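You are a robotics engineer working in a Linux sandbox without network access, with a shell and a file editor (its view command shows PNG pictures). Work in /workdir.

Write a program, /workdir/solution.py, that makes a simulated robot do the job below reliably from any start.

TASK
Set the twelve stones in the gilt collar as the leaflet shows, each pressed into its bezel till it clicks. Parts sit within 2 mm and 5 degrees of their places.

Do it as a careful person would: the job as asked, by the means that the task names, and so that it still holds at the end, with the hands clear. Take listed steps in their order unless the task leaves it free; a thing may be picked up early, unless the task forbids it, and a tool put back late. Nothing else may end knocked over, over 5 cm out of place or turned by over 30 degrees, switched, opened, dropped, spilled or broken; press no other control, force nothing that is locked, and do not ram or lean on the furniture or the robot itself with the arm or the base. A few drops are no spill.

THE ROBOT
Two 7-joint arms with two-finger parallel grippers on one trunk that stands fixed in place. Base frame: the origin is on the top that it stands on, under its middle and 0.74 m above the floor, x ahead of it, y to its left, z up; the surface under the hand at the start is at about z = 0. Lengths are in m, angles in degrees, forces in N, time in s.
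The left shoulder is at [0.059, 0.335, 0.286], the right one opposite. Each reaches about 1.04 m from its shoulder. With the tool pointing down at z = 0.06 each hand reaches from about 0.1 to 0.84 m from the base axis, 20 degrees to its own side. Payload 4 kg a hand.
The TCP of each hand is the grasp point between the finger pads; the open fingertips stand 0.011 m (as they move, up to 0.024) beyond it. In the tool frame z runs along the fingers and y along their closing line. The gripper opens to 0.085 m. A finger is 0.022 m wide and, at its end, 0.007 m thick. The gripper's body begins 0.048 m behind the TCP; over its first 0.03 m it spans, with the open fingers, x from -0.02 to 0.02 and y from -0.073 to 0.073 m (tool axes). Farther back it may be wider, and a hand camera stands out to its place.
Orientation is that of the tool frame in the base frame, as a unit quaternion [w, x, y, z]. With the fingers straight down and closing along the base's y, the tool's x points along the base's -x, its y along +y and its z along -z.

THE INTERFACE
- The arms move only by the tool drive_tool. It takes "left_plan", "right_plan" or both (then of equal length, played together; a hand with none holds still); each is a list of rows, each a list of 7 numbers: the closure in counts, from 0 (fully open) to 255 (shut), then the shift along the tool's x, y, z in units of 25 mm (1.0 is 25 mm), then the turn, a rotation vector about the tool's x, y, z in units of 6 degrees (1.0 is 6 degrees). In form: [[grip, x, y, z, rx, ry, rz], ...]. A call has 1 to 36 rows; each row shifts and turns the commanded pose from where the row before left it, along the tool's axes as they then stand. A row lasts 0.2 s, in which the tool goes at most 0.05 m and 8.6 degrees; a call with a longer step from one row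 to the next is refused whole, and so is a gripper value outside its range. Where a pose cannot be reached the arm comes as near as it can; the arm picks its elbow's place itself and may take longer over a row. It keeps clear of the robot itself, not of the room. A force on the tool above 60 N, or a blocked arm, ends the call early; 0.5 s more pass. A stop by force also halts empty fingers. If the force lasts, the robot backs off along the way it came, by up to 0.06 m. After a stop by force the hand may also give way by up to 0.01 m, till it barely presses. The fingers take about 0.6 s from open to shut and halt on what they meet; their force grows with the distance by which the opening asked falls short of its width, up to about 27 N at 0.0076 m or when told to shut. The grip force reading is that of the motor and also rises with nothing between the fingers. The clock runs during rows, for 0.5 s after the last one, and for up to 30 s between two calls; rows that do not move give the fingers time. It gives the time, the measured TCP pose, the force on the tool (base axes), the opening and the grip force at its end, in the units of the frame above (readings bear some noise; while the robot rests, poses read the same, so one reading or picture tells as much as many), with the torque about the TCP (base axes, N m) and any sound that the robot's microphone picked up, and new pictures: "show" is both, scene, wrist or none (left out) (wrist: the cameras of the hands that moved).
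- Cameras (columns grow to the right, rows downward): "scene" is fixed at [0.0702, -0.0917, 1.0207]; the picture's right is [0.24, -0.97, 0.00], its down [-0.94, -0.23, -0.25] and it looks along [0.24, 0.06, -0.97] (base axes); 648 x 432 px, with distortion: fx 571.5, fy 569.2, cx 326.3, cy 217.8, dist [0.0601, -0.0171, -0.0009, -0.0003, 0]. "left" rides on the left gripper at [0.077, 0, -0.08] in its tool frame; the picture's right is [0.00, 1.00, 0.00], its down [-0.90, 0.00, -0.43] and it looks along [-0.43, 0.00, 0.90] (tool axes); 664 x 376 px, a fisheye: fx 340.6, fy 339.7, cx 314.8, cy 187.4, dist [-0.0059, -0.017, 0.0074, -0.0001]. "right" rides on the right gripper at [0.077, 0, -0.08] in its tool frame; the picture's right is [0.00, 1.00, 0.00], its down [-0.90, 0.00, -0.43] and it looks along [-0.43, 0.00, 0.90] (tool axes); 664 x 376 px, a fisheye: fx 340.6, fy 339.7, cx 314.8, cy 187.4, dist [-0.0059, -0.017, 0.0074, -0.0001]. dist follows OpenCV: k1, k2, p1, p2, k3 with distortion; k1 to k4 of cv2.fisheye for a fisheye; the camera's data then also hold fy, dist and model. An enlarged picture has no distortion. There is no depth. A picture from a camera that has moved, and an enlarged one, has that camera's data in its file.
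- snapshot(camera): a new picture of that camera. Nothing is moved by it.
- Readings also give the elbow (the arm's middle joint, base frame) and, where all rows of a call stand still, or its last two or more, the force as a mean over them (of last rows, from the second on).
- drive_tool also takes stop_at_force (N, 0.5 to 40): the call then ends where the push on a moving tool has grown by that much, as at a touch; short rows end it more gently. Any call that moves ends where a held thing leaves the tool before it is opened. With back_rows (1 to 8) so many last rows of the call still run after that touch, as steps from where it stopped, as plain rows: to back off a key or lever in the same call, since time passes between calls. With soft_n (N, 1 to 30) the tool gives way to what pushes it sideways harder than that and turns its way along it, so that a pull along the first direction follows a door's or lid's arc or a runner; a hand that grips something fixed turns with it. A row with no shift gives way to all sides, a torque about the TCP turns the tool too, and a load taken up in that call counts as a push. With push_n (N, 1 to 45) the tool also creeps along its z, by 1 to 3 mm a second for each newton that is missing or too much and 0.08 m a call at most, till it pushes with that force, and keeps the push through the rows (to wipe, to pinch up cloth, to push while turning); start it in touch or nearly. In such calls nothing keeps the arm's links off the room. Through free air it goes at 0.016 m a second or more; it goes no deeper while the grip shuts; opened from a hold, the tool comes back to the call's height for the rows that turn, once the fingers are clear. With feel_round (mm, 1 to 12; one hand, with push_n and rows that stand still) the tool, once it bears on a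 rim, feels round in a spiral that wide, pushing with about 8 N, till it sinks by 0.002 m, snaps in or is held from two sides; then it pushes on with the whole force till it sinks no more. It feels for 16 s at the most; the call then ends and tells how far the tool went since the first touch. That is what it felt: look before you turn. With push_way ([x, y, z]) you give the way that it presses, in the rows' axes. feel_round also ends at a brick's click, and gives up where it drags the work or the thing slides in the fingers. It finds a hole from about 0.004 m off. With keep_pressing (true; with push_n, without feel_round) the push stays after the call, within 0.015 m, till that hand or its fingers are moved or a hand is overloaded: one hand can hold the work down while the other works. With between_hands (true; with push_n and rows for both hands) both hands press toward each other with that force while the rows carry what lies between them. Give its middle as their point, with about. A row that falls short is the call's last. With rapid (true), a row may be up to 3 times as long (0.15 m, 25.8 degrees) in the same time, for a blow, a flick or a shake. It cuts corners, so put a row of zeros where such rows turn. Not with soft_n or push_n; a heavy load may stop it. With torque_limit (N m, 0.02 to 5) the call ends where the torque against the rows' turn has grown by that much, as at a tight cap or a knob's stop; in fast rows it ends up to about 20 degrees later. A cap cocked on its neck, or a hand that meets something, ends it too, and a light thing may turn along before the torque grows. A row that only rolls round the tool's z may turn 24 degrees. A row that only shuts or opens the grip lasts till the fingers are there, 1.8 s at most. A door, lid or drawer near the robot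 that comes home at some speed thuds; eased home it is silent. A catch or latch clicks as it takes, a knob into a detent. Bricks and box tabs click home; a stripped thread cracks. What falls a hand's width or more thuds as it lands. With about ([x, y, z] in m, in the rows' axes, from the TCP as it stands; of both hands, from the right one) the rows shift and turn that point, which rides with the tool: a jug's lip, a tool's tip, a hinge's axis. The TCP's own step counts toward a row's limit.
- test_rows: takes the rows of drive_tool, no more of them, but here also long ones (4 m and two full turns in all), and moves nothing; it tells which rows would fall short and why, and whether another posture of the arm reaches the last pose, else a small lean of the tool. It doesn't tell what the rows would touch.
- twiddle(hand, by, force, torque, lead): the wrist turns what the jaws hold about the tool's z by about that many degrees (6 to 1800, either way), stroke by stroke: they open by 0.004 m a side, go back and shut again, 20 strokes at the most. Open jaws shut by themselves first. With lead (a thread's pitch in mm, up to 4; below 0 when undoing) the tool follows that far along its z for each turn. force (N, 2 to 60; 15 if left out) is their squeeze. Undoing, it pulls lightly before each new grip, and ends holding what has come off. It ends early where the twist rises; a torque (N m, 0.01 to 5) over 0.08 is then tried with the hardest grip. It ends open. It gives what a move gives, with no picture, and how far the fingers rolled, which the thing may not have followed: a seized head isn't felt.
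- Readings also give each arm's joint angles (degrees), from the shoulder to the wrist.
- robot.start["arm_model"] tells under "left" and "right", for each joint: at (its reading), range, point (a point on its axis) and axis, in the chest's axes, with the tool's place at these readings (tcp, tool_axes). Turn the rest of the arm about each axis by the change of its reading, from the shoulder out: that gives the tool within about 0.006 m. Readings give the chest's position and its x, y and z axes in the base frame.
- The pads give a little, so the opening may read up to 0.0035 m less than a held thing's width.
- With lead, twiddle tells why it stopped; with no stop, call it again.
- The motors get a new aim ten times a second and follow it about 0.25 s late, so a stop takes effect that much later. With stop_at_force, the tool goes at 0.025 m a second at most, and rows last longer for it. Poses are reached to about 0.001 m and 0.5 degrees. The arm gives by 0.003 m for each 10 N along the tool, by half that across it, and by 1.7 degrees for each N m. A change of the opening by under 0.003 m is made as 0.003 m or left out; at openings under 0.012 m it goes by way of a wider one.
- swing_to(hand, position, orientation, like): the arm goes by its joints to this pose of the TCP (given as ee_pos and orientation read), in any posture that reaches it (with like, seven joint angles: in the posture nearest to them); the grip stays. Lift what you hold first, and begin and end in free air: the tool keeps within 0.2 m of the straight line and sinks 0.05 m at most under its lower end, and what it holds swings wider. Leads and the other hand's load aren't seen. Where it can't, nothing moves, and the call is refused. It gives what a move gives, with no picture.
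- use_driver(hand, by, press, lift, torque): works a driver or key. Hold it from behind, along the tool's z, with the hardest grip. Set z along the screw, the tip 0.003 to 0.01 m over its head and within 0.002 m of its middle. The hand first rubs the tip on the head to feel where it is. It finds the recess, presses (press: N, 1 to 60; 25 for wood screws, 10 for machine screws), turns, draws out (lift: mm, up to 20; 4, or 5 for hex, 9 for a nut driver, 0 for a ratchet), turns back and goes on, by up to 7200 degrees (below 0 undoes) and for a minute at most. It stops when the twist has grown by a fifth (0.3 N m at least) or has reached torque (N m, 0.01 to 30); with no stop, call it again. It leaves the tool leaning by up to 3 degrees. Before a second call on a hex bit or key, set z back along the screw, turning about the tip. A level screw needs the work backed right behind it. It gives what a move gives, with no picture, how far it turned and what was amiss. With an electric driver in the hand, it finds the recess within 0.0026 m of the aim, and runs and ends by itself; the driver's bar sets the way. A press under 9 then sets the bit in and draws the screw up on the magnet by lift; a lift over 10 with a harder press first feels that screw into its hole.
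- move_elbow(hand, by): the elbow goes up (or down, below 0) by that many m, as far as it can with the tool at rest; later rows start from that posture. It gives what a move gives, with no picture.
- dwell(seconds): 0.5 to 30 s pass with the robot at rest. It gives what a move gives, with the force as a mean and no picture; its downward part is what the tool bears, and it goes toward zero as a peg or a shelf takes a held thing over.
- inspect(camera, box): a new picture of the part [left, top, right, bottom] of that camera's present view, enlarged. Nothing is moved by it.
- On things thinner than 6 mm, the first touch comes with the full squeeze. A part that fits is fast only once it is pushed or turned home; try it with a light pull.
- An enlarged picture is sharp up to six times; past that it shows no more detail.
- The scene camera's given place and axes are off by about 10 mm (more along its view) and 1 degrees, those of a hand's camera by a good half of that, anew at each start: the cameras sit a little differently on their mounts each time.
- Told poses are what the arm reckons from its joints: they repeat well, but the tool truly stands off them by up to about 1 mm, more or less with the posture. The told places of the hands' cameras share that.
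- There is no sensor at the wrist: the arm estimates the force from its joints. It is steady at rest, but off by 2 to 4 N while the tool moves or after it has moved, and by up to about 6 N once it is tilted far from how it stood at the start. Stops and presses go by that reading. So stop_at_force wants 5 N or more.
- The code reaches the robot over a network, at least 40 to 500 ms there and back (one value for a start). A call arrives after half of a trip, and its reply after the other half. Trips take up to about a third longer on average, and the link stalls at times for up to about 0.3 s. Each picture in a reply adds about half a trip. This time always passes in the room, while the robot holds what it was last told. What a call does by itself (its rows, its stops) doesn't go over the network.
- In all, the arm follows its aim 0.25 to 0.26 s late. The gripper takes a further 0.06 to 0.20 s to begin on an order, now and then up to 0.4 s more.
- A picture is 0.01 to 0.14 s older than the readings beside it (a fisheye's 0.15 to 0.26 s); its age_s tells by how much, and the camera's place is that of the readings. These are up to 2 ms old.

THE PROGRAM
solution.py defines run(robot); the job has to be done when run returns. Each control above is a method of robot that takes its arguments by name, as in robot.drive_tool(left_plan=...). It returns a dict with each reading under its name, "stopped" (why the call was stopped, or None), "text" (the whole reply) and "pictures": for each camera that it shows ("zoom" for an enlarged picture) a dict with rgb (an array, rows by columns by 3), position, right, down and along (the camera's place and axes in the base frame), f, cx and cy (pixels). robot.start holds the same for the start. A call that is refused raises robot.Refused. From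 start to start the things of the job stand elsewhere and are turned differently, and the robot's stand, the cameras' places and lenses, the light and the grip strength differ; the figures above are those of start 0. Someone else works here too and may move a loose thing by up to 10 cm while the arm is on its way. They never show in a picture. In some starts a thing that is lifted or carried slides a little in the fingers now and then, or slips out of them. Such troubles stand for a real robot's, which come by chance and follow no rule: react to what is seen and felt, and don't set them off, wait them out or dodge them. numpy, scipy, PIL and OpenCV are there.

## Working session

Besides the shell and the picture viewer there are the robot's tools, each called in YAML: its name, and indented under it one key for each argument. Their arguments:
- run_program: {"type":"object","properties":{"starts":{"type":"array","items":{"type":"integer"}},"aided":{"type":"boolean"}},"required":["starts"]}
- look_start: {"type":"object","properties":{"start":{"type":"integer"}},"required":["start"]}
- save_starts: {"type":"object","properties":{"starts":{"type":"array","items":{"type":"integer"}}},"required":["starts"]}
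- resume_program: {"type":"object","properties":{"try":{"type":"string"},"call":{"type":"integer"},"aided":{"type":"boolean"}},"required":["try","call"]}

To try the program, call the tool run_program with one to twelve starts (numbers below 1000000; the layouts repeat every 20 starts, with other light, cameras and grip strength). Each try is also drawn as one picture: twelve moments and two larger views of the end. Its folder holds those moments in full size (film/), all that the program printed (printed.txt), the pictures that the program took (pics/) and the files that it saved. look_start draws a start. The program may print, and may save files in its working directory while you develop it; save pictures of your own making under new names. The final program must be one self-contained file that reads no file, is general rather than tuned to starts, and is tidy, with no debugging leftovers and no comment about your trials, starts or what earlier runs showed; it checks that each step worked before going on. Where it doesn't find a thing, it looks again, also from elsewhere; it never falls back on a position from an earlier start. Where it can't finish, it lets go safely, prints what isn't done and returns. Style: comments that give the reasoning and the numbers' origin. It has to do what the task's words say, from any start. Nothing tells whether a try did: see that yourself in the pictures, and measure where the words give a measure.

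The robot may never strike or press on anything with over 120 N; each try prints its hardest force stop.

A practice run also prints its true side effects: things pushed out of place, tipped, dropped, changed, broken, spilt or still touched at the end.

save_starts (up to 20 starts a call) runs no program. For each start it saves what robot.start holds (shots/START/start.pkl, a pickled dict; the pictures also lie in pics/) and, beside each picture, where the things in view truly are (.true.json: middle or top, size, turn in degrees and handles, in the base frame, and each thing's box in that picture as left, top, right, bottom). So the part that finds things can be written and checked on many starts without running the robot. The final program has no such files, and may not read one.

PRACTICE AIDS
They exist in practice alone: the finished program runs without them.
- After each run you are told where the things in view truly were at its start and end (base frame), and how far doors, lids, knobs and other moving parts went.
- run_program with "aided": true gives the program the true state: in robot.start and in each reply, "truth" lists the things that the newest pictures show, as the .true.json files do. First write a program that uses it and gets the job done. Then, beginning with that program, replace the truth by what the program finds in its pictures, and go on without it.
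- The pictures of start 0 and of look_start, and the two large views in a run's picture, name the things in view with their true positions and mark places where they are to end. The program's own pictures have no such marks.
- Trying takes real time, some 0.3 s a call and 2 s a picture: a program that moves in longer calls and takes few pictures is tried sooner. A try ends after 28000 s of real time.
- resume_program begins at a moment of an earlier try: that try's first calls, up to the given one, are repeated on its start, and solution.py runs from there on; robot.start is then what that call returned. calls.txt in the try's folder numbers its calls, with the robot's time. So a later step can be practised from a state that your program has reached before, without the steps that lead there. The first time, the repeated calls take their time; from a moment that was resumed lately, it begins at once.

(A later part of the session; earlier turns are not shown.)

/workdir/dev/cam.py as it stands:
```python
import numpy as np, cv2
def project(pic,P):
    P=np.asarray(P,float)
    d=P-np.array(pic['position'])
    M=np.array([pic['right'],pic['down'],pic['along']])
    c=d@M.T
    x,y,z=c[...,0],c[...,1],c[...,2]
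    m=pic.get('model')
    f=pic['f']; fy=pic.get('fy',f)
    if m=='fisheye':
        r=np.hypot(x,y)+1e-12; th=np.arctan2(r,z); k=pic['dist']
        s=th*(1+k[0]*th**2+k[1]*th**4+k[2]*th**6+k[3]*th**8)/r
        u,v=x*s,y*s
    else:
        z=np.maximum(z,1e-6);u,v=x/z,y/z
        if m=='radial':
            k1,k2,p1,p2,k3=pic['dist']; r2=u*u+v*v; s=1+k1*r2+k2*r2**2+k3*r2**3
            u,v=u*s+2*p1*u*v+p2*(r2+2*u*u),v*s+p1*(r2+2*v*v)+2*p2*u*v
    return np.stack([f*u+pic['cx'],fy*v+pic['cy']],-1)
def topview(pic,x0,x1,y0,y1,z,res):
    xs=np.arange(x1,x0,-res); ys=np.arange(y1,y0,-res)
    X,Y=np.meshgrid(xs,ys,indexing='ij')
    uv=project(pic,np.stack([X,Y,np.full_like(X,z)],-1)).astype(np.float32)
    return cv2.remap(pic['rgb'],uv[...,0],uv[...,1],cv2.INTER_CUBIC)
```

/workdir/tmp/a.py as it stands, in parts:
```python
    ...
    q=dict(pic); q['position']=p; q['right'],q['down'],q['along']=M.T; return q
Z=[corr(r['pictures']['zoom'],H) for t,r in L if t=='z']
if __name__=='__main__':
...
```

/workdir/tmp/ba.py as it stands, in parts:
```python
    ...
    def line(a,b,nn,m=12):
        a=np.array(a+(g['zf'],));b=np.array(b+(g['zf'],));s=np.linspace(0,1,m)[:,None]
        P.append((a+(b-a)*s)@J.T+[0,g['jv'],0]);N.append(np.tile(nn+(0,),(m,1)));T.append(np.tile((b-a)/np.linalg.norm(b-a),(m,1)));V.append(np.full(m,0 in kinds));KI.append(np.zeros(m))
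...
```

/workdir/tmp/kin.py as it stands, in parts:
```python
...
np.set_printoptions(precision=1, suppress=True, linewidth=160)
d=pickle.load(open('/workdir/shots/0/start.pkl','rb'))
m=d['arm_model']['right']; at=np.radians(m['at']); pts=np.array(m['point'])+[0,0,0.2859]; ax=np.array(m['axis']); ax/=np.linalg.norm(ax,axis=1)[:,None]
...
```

View /workdir/tmp/a.png

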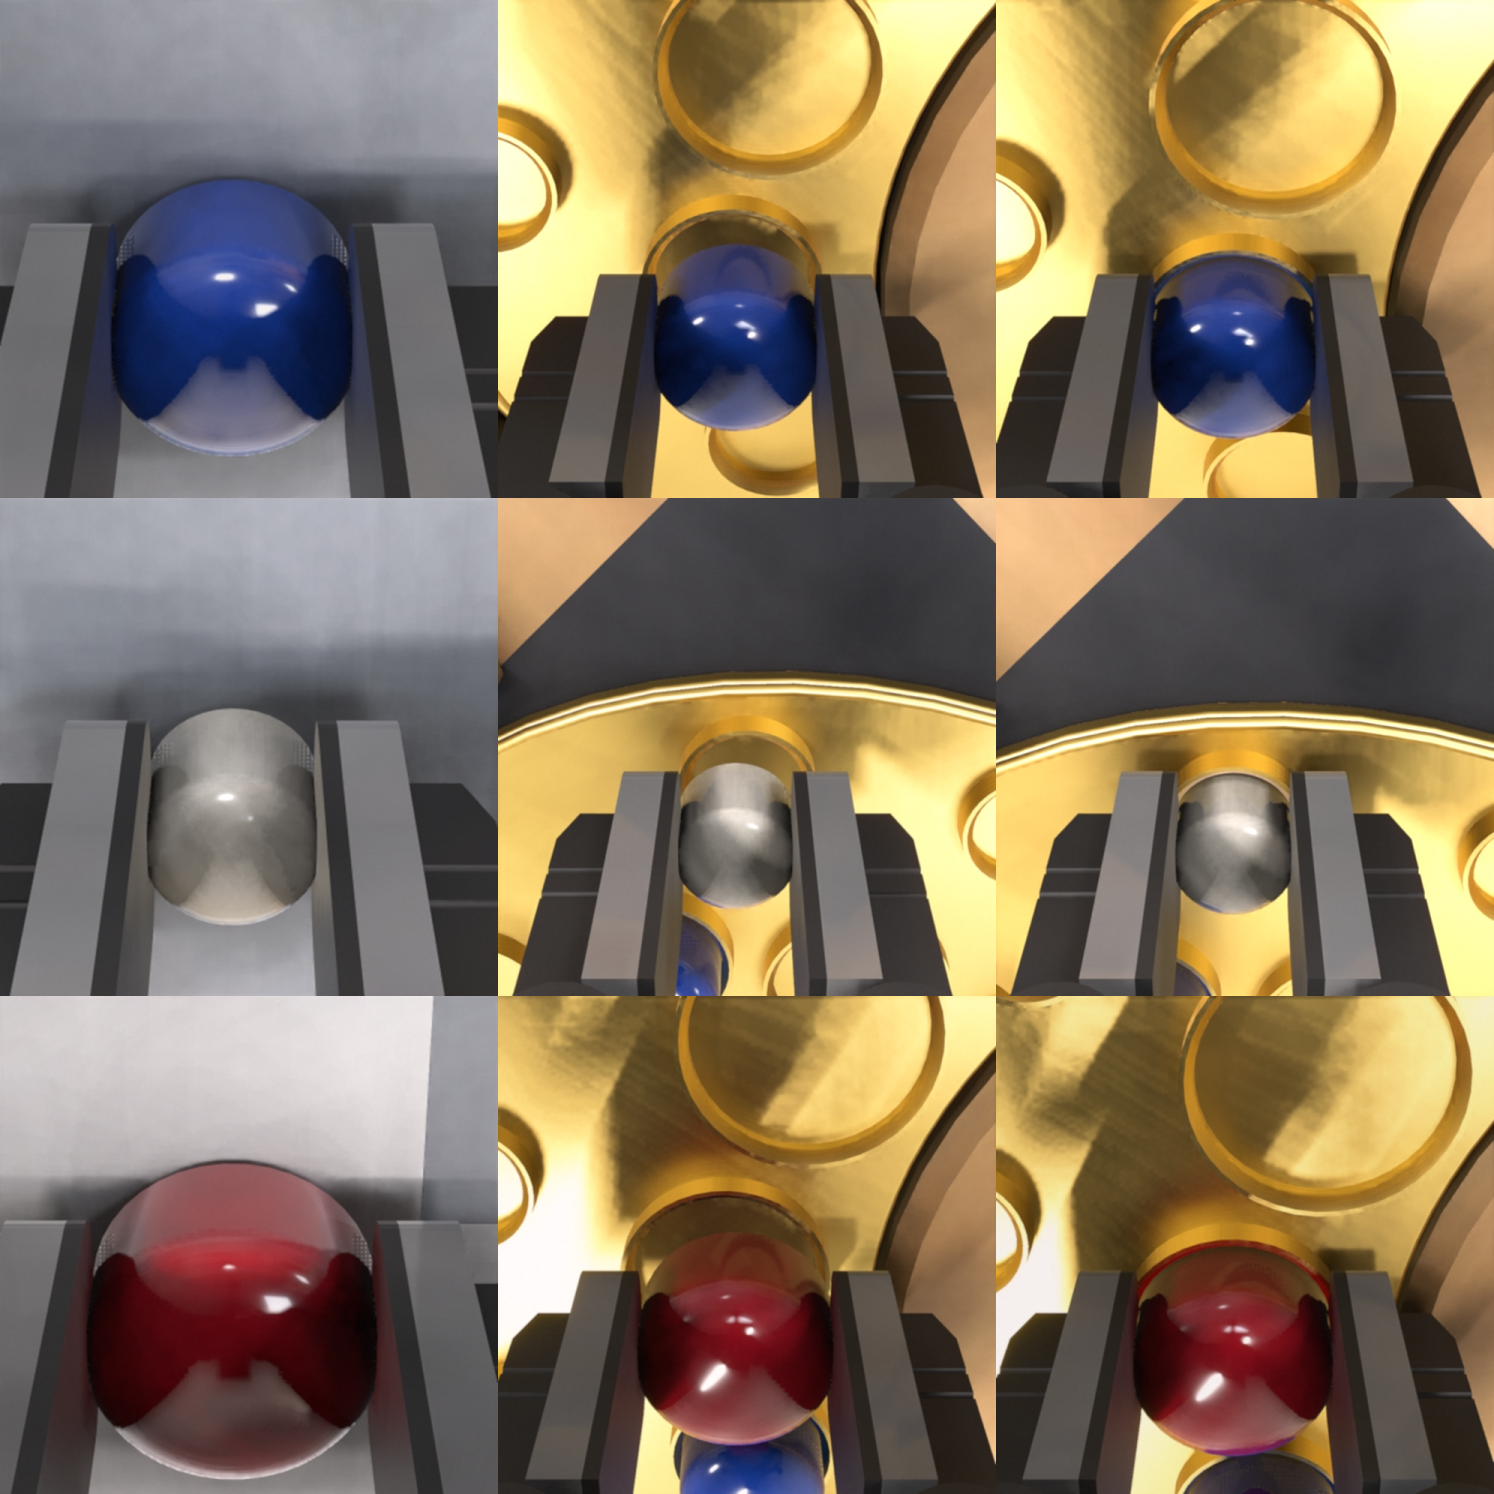

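View /workdir/tmp/b.png

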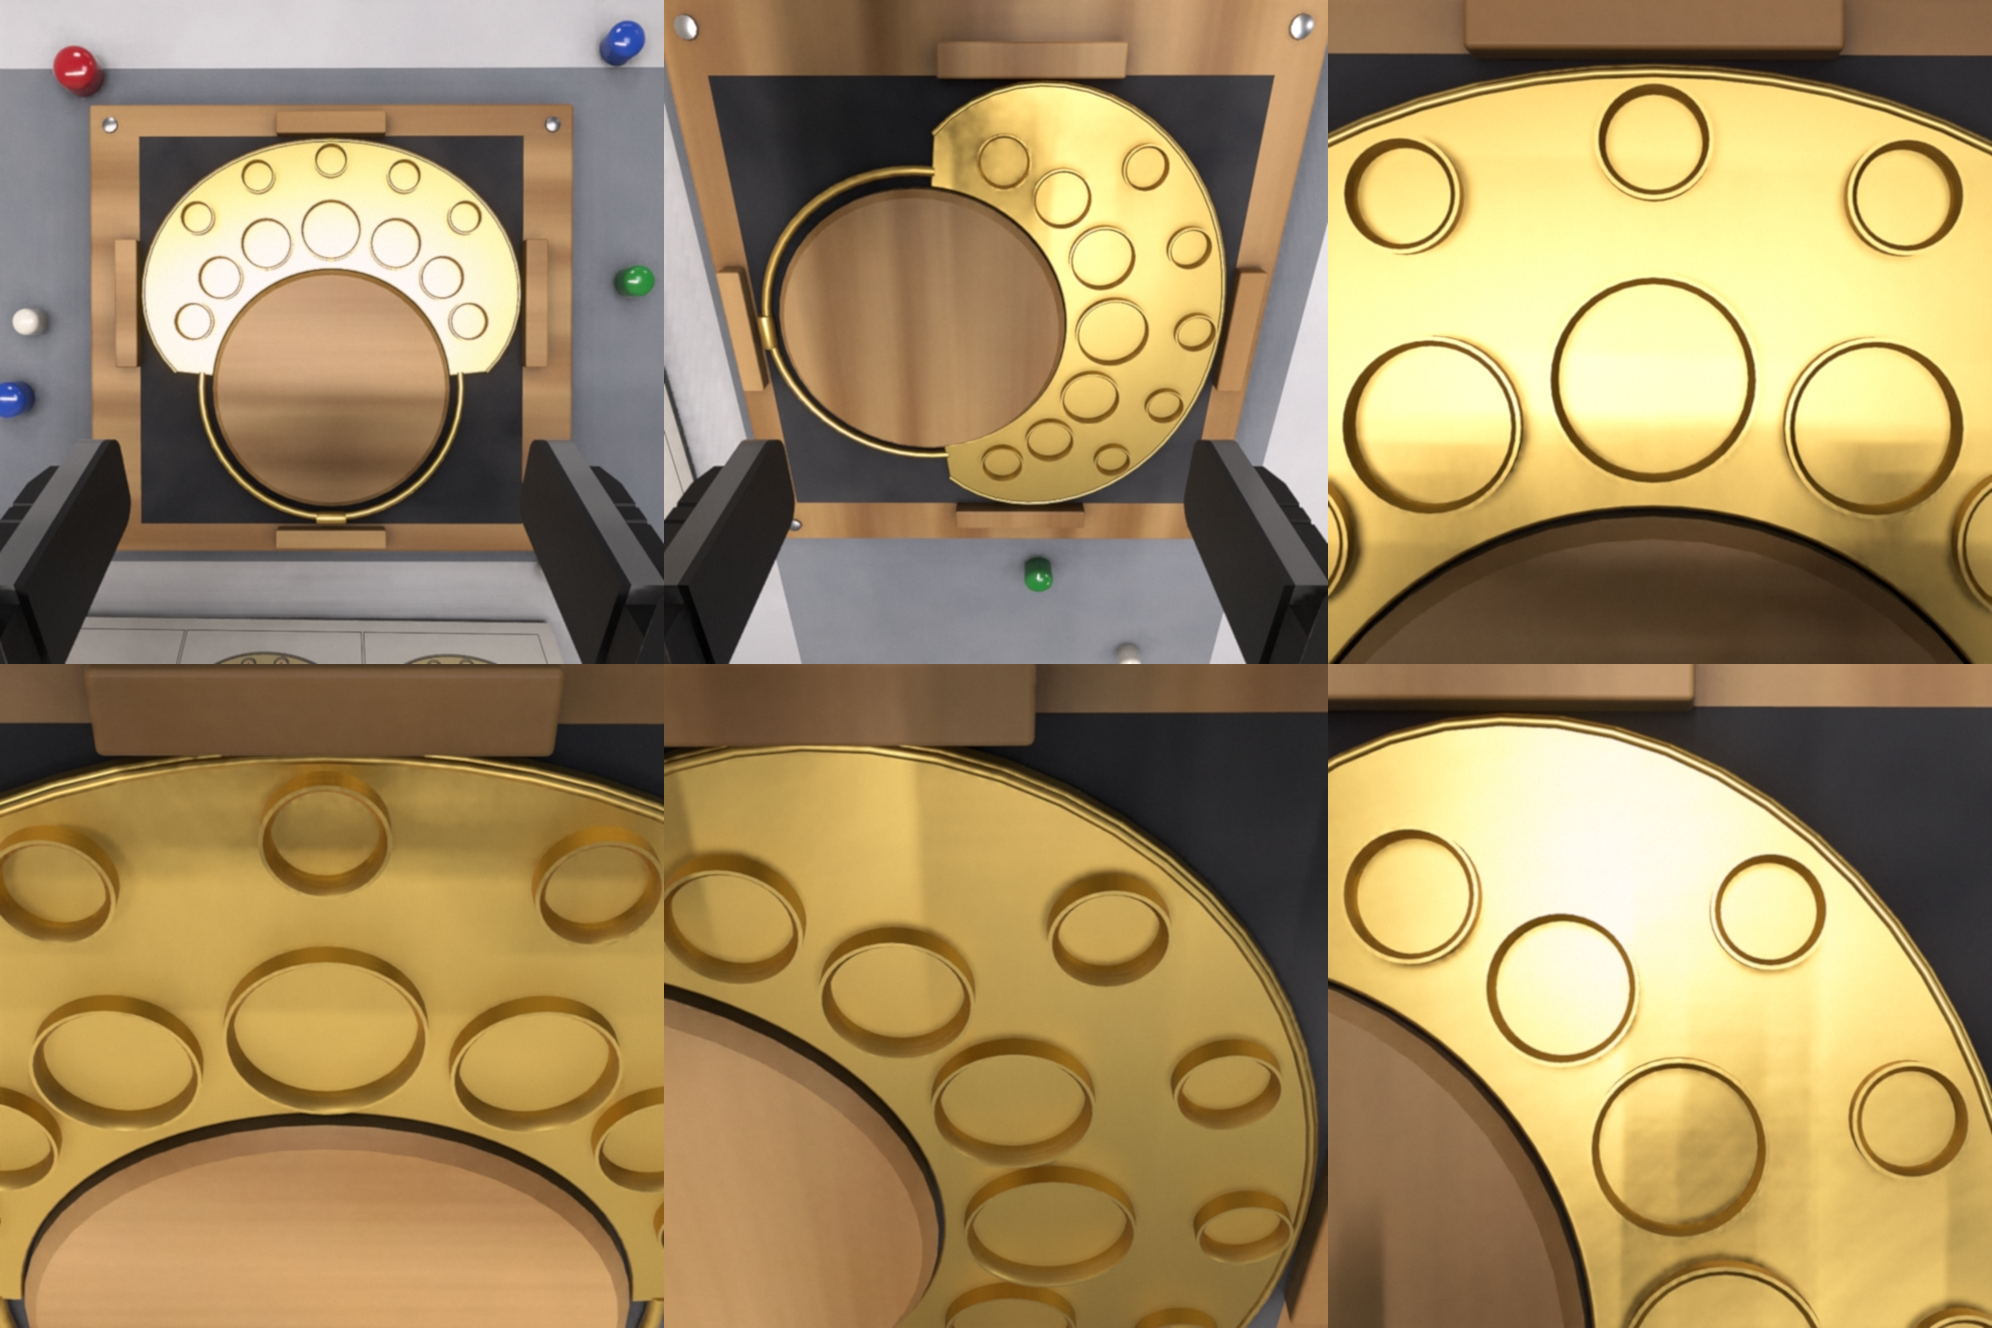

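```bash
cd /workdir/tmp; cat > d.py <<'E'
from a import *
# leaflet face: foot line x=0.505 at centre y=-0.094, yaw -1, slope .56
a=np.radians(-1); U=np.array([np.cos(a),np.sin(a),0]); V=np.array([-np.sin(a),np.cos(a),0]); o=np.array([0.598,-0.094,0])-0.093*U
out=[]
d=pickle.load(open('/workdir/shots/0/start.pkl','rb'))
for p in Z[:5]+[d['pictures']['scene']]:
    v,z=np.meshgrid(np.arange(0.24,-0.24,-0.0005),np.arange(0.28,-0.02,-0.0005))
    P=o+v[...,None]*V+z[...,None]*(U*0.56+[0,0,1])
    uv=project(p,P).astype(np.float32)
    im=cv2.remap(p['rgb'][:,:,::-1],uv[...,0],uv[...,1],cv2.INTER_CUBIC)
    for k in range(0,600,40): cv2.line(im,(0,k),(20,k),(0,0,255),1); cv2.putText(im,str(280-k//2),(0,k-2),0,0.4,(255,0,0))
    for k in range(0,960,40): cv2.line(im,(k,580),(k,600),(0,0,255),1); cv2.putText(im,str(240-k//2),(k,595),0,0.4,(255,0,0))
    out.append(im)
cv2.imwrite('b.png',np.vstack([np.hstack(out[i:i+2]) for i in (0,2,4)]))
E
python3 d.py; cat ../dev/e4.py
```

```text
CAM=np.array([0.077,0,-0.08])
def camat(pos,yaw,pitch):
    R=down(yaw,pitch); return np.array(pos)-R@CAM,R
def swing(b,h,p,R,like=None):
    try:
        k={} if like is None else {'like':like}
        r=b.r.swing_to(hand=h,position=[float(x) for x in p],orientation=R2q(R),**k); b.last=r
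        print('swing',p,r[h+'_ee_pos'],r[h+'_joint angles'],r['time_s'],r['stopped']); return True
    except b.r.Refused as e: print('refused',p,e); return False
def run(robot):
    b=B(robot); h='right'
    b.move('left',[0.35,0.4,0.3],down())
    for pos,yaw,pitch in [((0.30,-0.094,0.33),0,-25),((0.30,-0.2,0.45),-20,-25),((0.36,0.1,0.42),-20,-10),((0.25,-0.25,0.35),-45,-30),
                          ((0.35,-0.0,0.30),180,-20),((0.30,-0.0,0.14),180,-50),((0.08,-0.02,0.45),-90,25),((0.12,0.12,0.25),-120,-10)]:
        if swing(b,h,*camat(pos,yaw,pitch)):
            b.snap(h,'full'); b.insp(h,[315-170,187-170,315+170,187+170],'z')
    swing(b,h,*camat((0.35,-0.25,0.35),90,-64))
    b.move('left',[0.35,0.1,0.25],down())
    b.keep(b.last,'state'); b.insp(h,[315-170,187-170,315+170,187+170],'g')
    b.move('left',[0.35,0.1,0.25],down(-90))
    b.keep(b.last,'state'); b.insp(h,[315-170,187-170,315+170,187+170],'g')
    b.setgrip('left',140); b.keep(b.last,'state'); b.insp(h,[315-170,187-170,315+170,187+170],'g')
    b.move('left',[0.35,0.1,0.25],down(-180))
    b.keep(b.last,'state'); b.insp(h,[315-170,187-170,315+170,187+170],'g')
    b.save()
```

View /workdir/tmp/b.png

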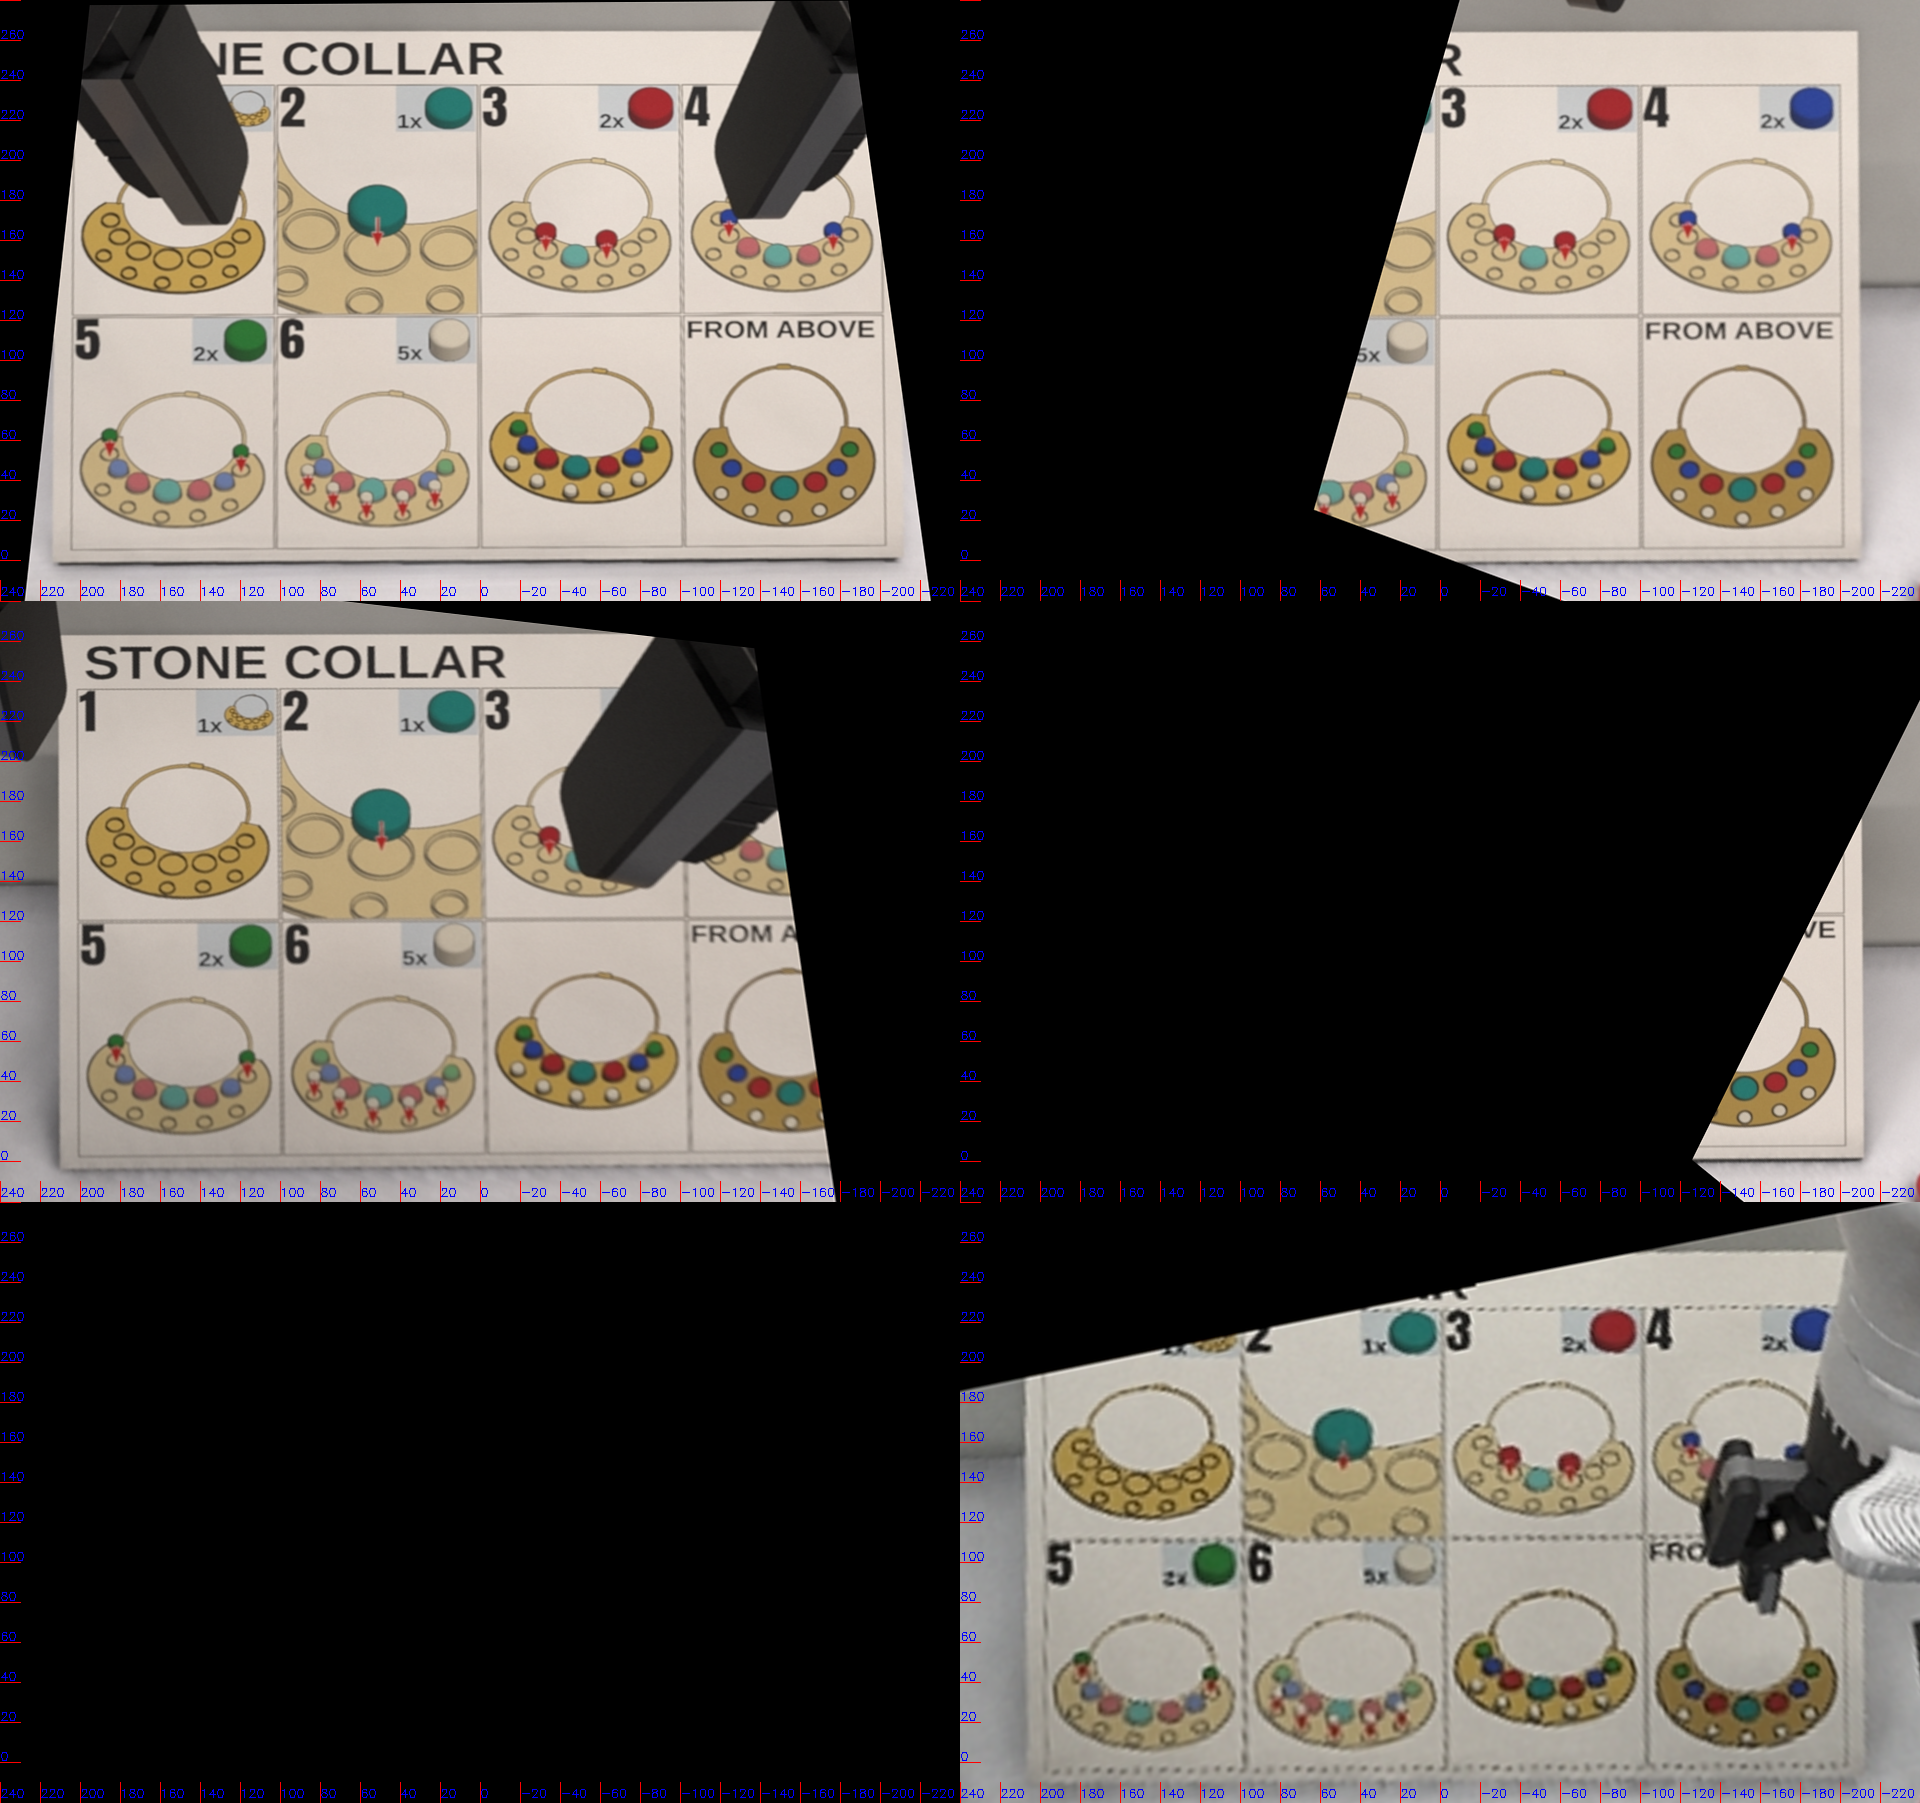

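```bash
cd /workdir; df -h . /tmp | cat; du -sh runs/*; ls runs/005_start0/pics | head -8; head -c 600 runs/005_start0/pics/$(ls runs/005_start0/pics | grep json | sed -n 8p); echo; head -20 runs/005_start0/calls.txt | cut -c1-200; tail -5 runs/005_start0/printed.txt | cut -c1-400; python3 - <<'E'
import pickle
L=pickle.load(open('/workdir/runs/005_start0/log.pkl','rb'))
r=L[0][1]; print(r.keys()); print(r['text'][:1200]); print(r['truth'][:2])
E
```

```text
Filesystem      Size  Used Avail Use% Mounted on
/dev/vda        252G  1.6G   80G   2% /
/dev/vda        252G  1.6G   80G   2% /
1.1M	runs/002_start1
23M	runs/003_start0
56M	runs/004_start0
40M	runs/005_start0
35M	runs/006_start0
000_left.json
000_left.png
000_right.json
000_right.png
000_scene.json
000_scene.png
005_zoom.json
005_zoom.png
{"position": [0.2495, -0.0149, 0.1303], "right": [0.7065, 0.7077, -0.0028], "down": [0.6389, -0.6362, 0.4325], "along": [0.3043, -0.3074, -0.9017], "f": 1332.9, "cx": 330.9, "cy": 192.8, "age_s": 0.223}
1 2.9 s drive_tool
2 4.9 s drive_tool
3 6.2 s drive_tool
4 6.6 s inspect
5 8.2 s drive_tool
6 9.3 s drive_tool
7 9.7 s inspect
8 11.3 s drive_tool
9 11.7 s inspect
10 13.3 s drive_tool
11 15.4 s drive_tool
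12 16.7 s drive_tool
13 17.7 s drive_tool
14 18.8 s drive_tool
15 19.1 s inspect
16 22.0 s drive_tool
17 22.4 s inspect
18 25.5 s drive_tool
19 28.3 s drive_tool
20 31.2 s drive_tool
[{'name': 'red stone', 'centre': [0.287, -0.046, 0.028], 'size': [0.025, 0.025, 0.017], 'yaw': -83.0, 'tilt': 0, 'foot_top_z': [0.019, 0.036]}, {'name': 'blue stone', 'centre': [0.305, -0.071, 0.027], 'size': [0.021, 0.021, 0.016], 'yaw': 134.0, 'tilt': 0, 'foot_top_z': [0.019, 0.035]}, {'name': 'white stone', 'centre': [0.273, -0.084, 0.026], 'size': [0.015, 0.015, 0.014], 'yaw': -106.0, 'tilt': 
{'stopped': None, 'text': 'right hand would fall short: row 2, 3 (row 2: joint 4 at its end (1 is at the shoulder); short by 0.005 m and 1.0 degrees; no clear posture reaches the last pose from here; it does with the tool turned by [-11.0, 11.0, 0.0] degrees about the base axes)', 'right hand would fall short': 'row 2, 3 (row 2: joint 4 at its end (1 is at the shoulder); short by 0.005 m and 1.0 d
{'stopped': None, 'text': 'every row is in reach', 'every row is in reach': '', 'truth': [{'name': 'teal stone', 'centre': [0.297, -0.332, 0.009], 'size': [0.03, 0.03, 0.018], 'yaw': -15.0, 'tilt': 0, 'foot_top_z': [0.0, 0.018]}, {'name': 'red stone', 'centre': [0.287, -0.046, 0.028], 'size': [0.025, 0.025, 0.017], 'yaw': -83.0, 'tilt': 0, 'foot_top_z': [0.019, 0.036]}, {'name': 'blue stone', 'cen
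{'stopped': None, 'text': 'every row is in reach', 'every row is in reach': '', 'truth': [{'name': 'teal stone', 'centre': [0.297, -0.332, 0.009], 'size': [0.03, 0.03, 0.018], 'yaw': -15.0, 'tilt': 0, 'foot_top_z': [0.0, 0.018]}, {'name': 'red stone', 'centre': [0.287, -0.046, 0.028], 'size': [0.025, 0.025, 0.017], 'yaw': -83.0, 'tilt': 0, 'foot_top_z': [0.019, 0.036]}, {'name': 'blue stone', 'cen
{'stopped': None, 'text': 'every row is in reach', 'every row is in reach': '', 'truth': [{'name': 'teal stone', 'centre': [0.297, -0.332, 0.009], 'size': [0.03, 0.03, 0.018], 'yaw': -15.0, 'tilt': 0, 'foot_top_z': [0.0, 0.018]}, {'name': 'red stone', 'centre': [0.287, -0.046, 0.028], 'size': [0.025, 0.025, 0.017], 'yaw': -83.0, 'tilt': 0, 'foot_top_z': [0.019, 0.036]}, {'name': 'blue stone', 'cen
dict_keys(['stopped', 'text', '5.86 times; it has an f, cx and cy of its own', 'truth', 'pictures'])
5.86 times; it has an f, cx and cy of its own
[{'name': 'teal stone', 'centre': [0.297, -0.332, 0.009], 'size': [0.03, 0.03, 0.018], 'yaw': -15.0, 'tilt': 0, 'foot_top_z': [0.0, 0.018]}, {'name': 'red stone', 'centre': [0.476, -0.336, 0.009], 'size': [0.025, 0.025, 0.017], 'yaw': -23.0, 'tilt': 0, 'foot_top_z': [0.0, 0.017]}]
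```

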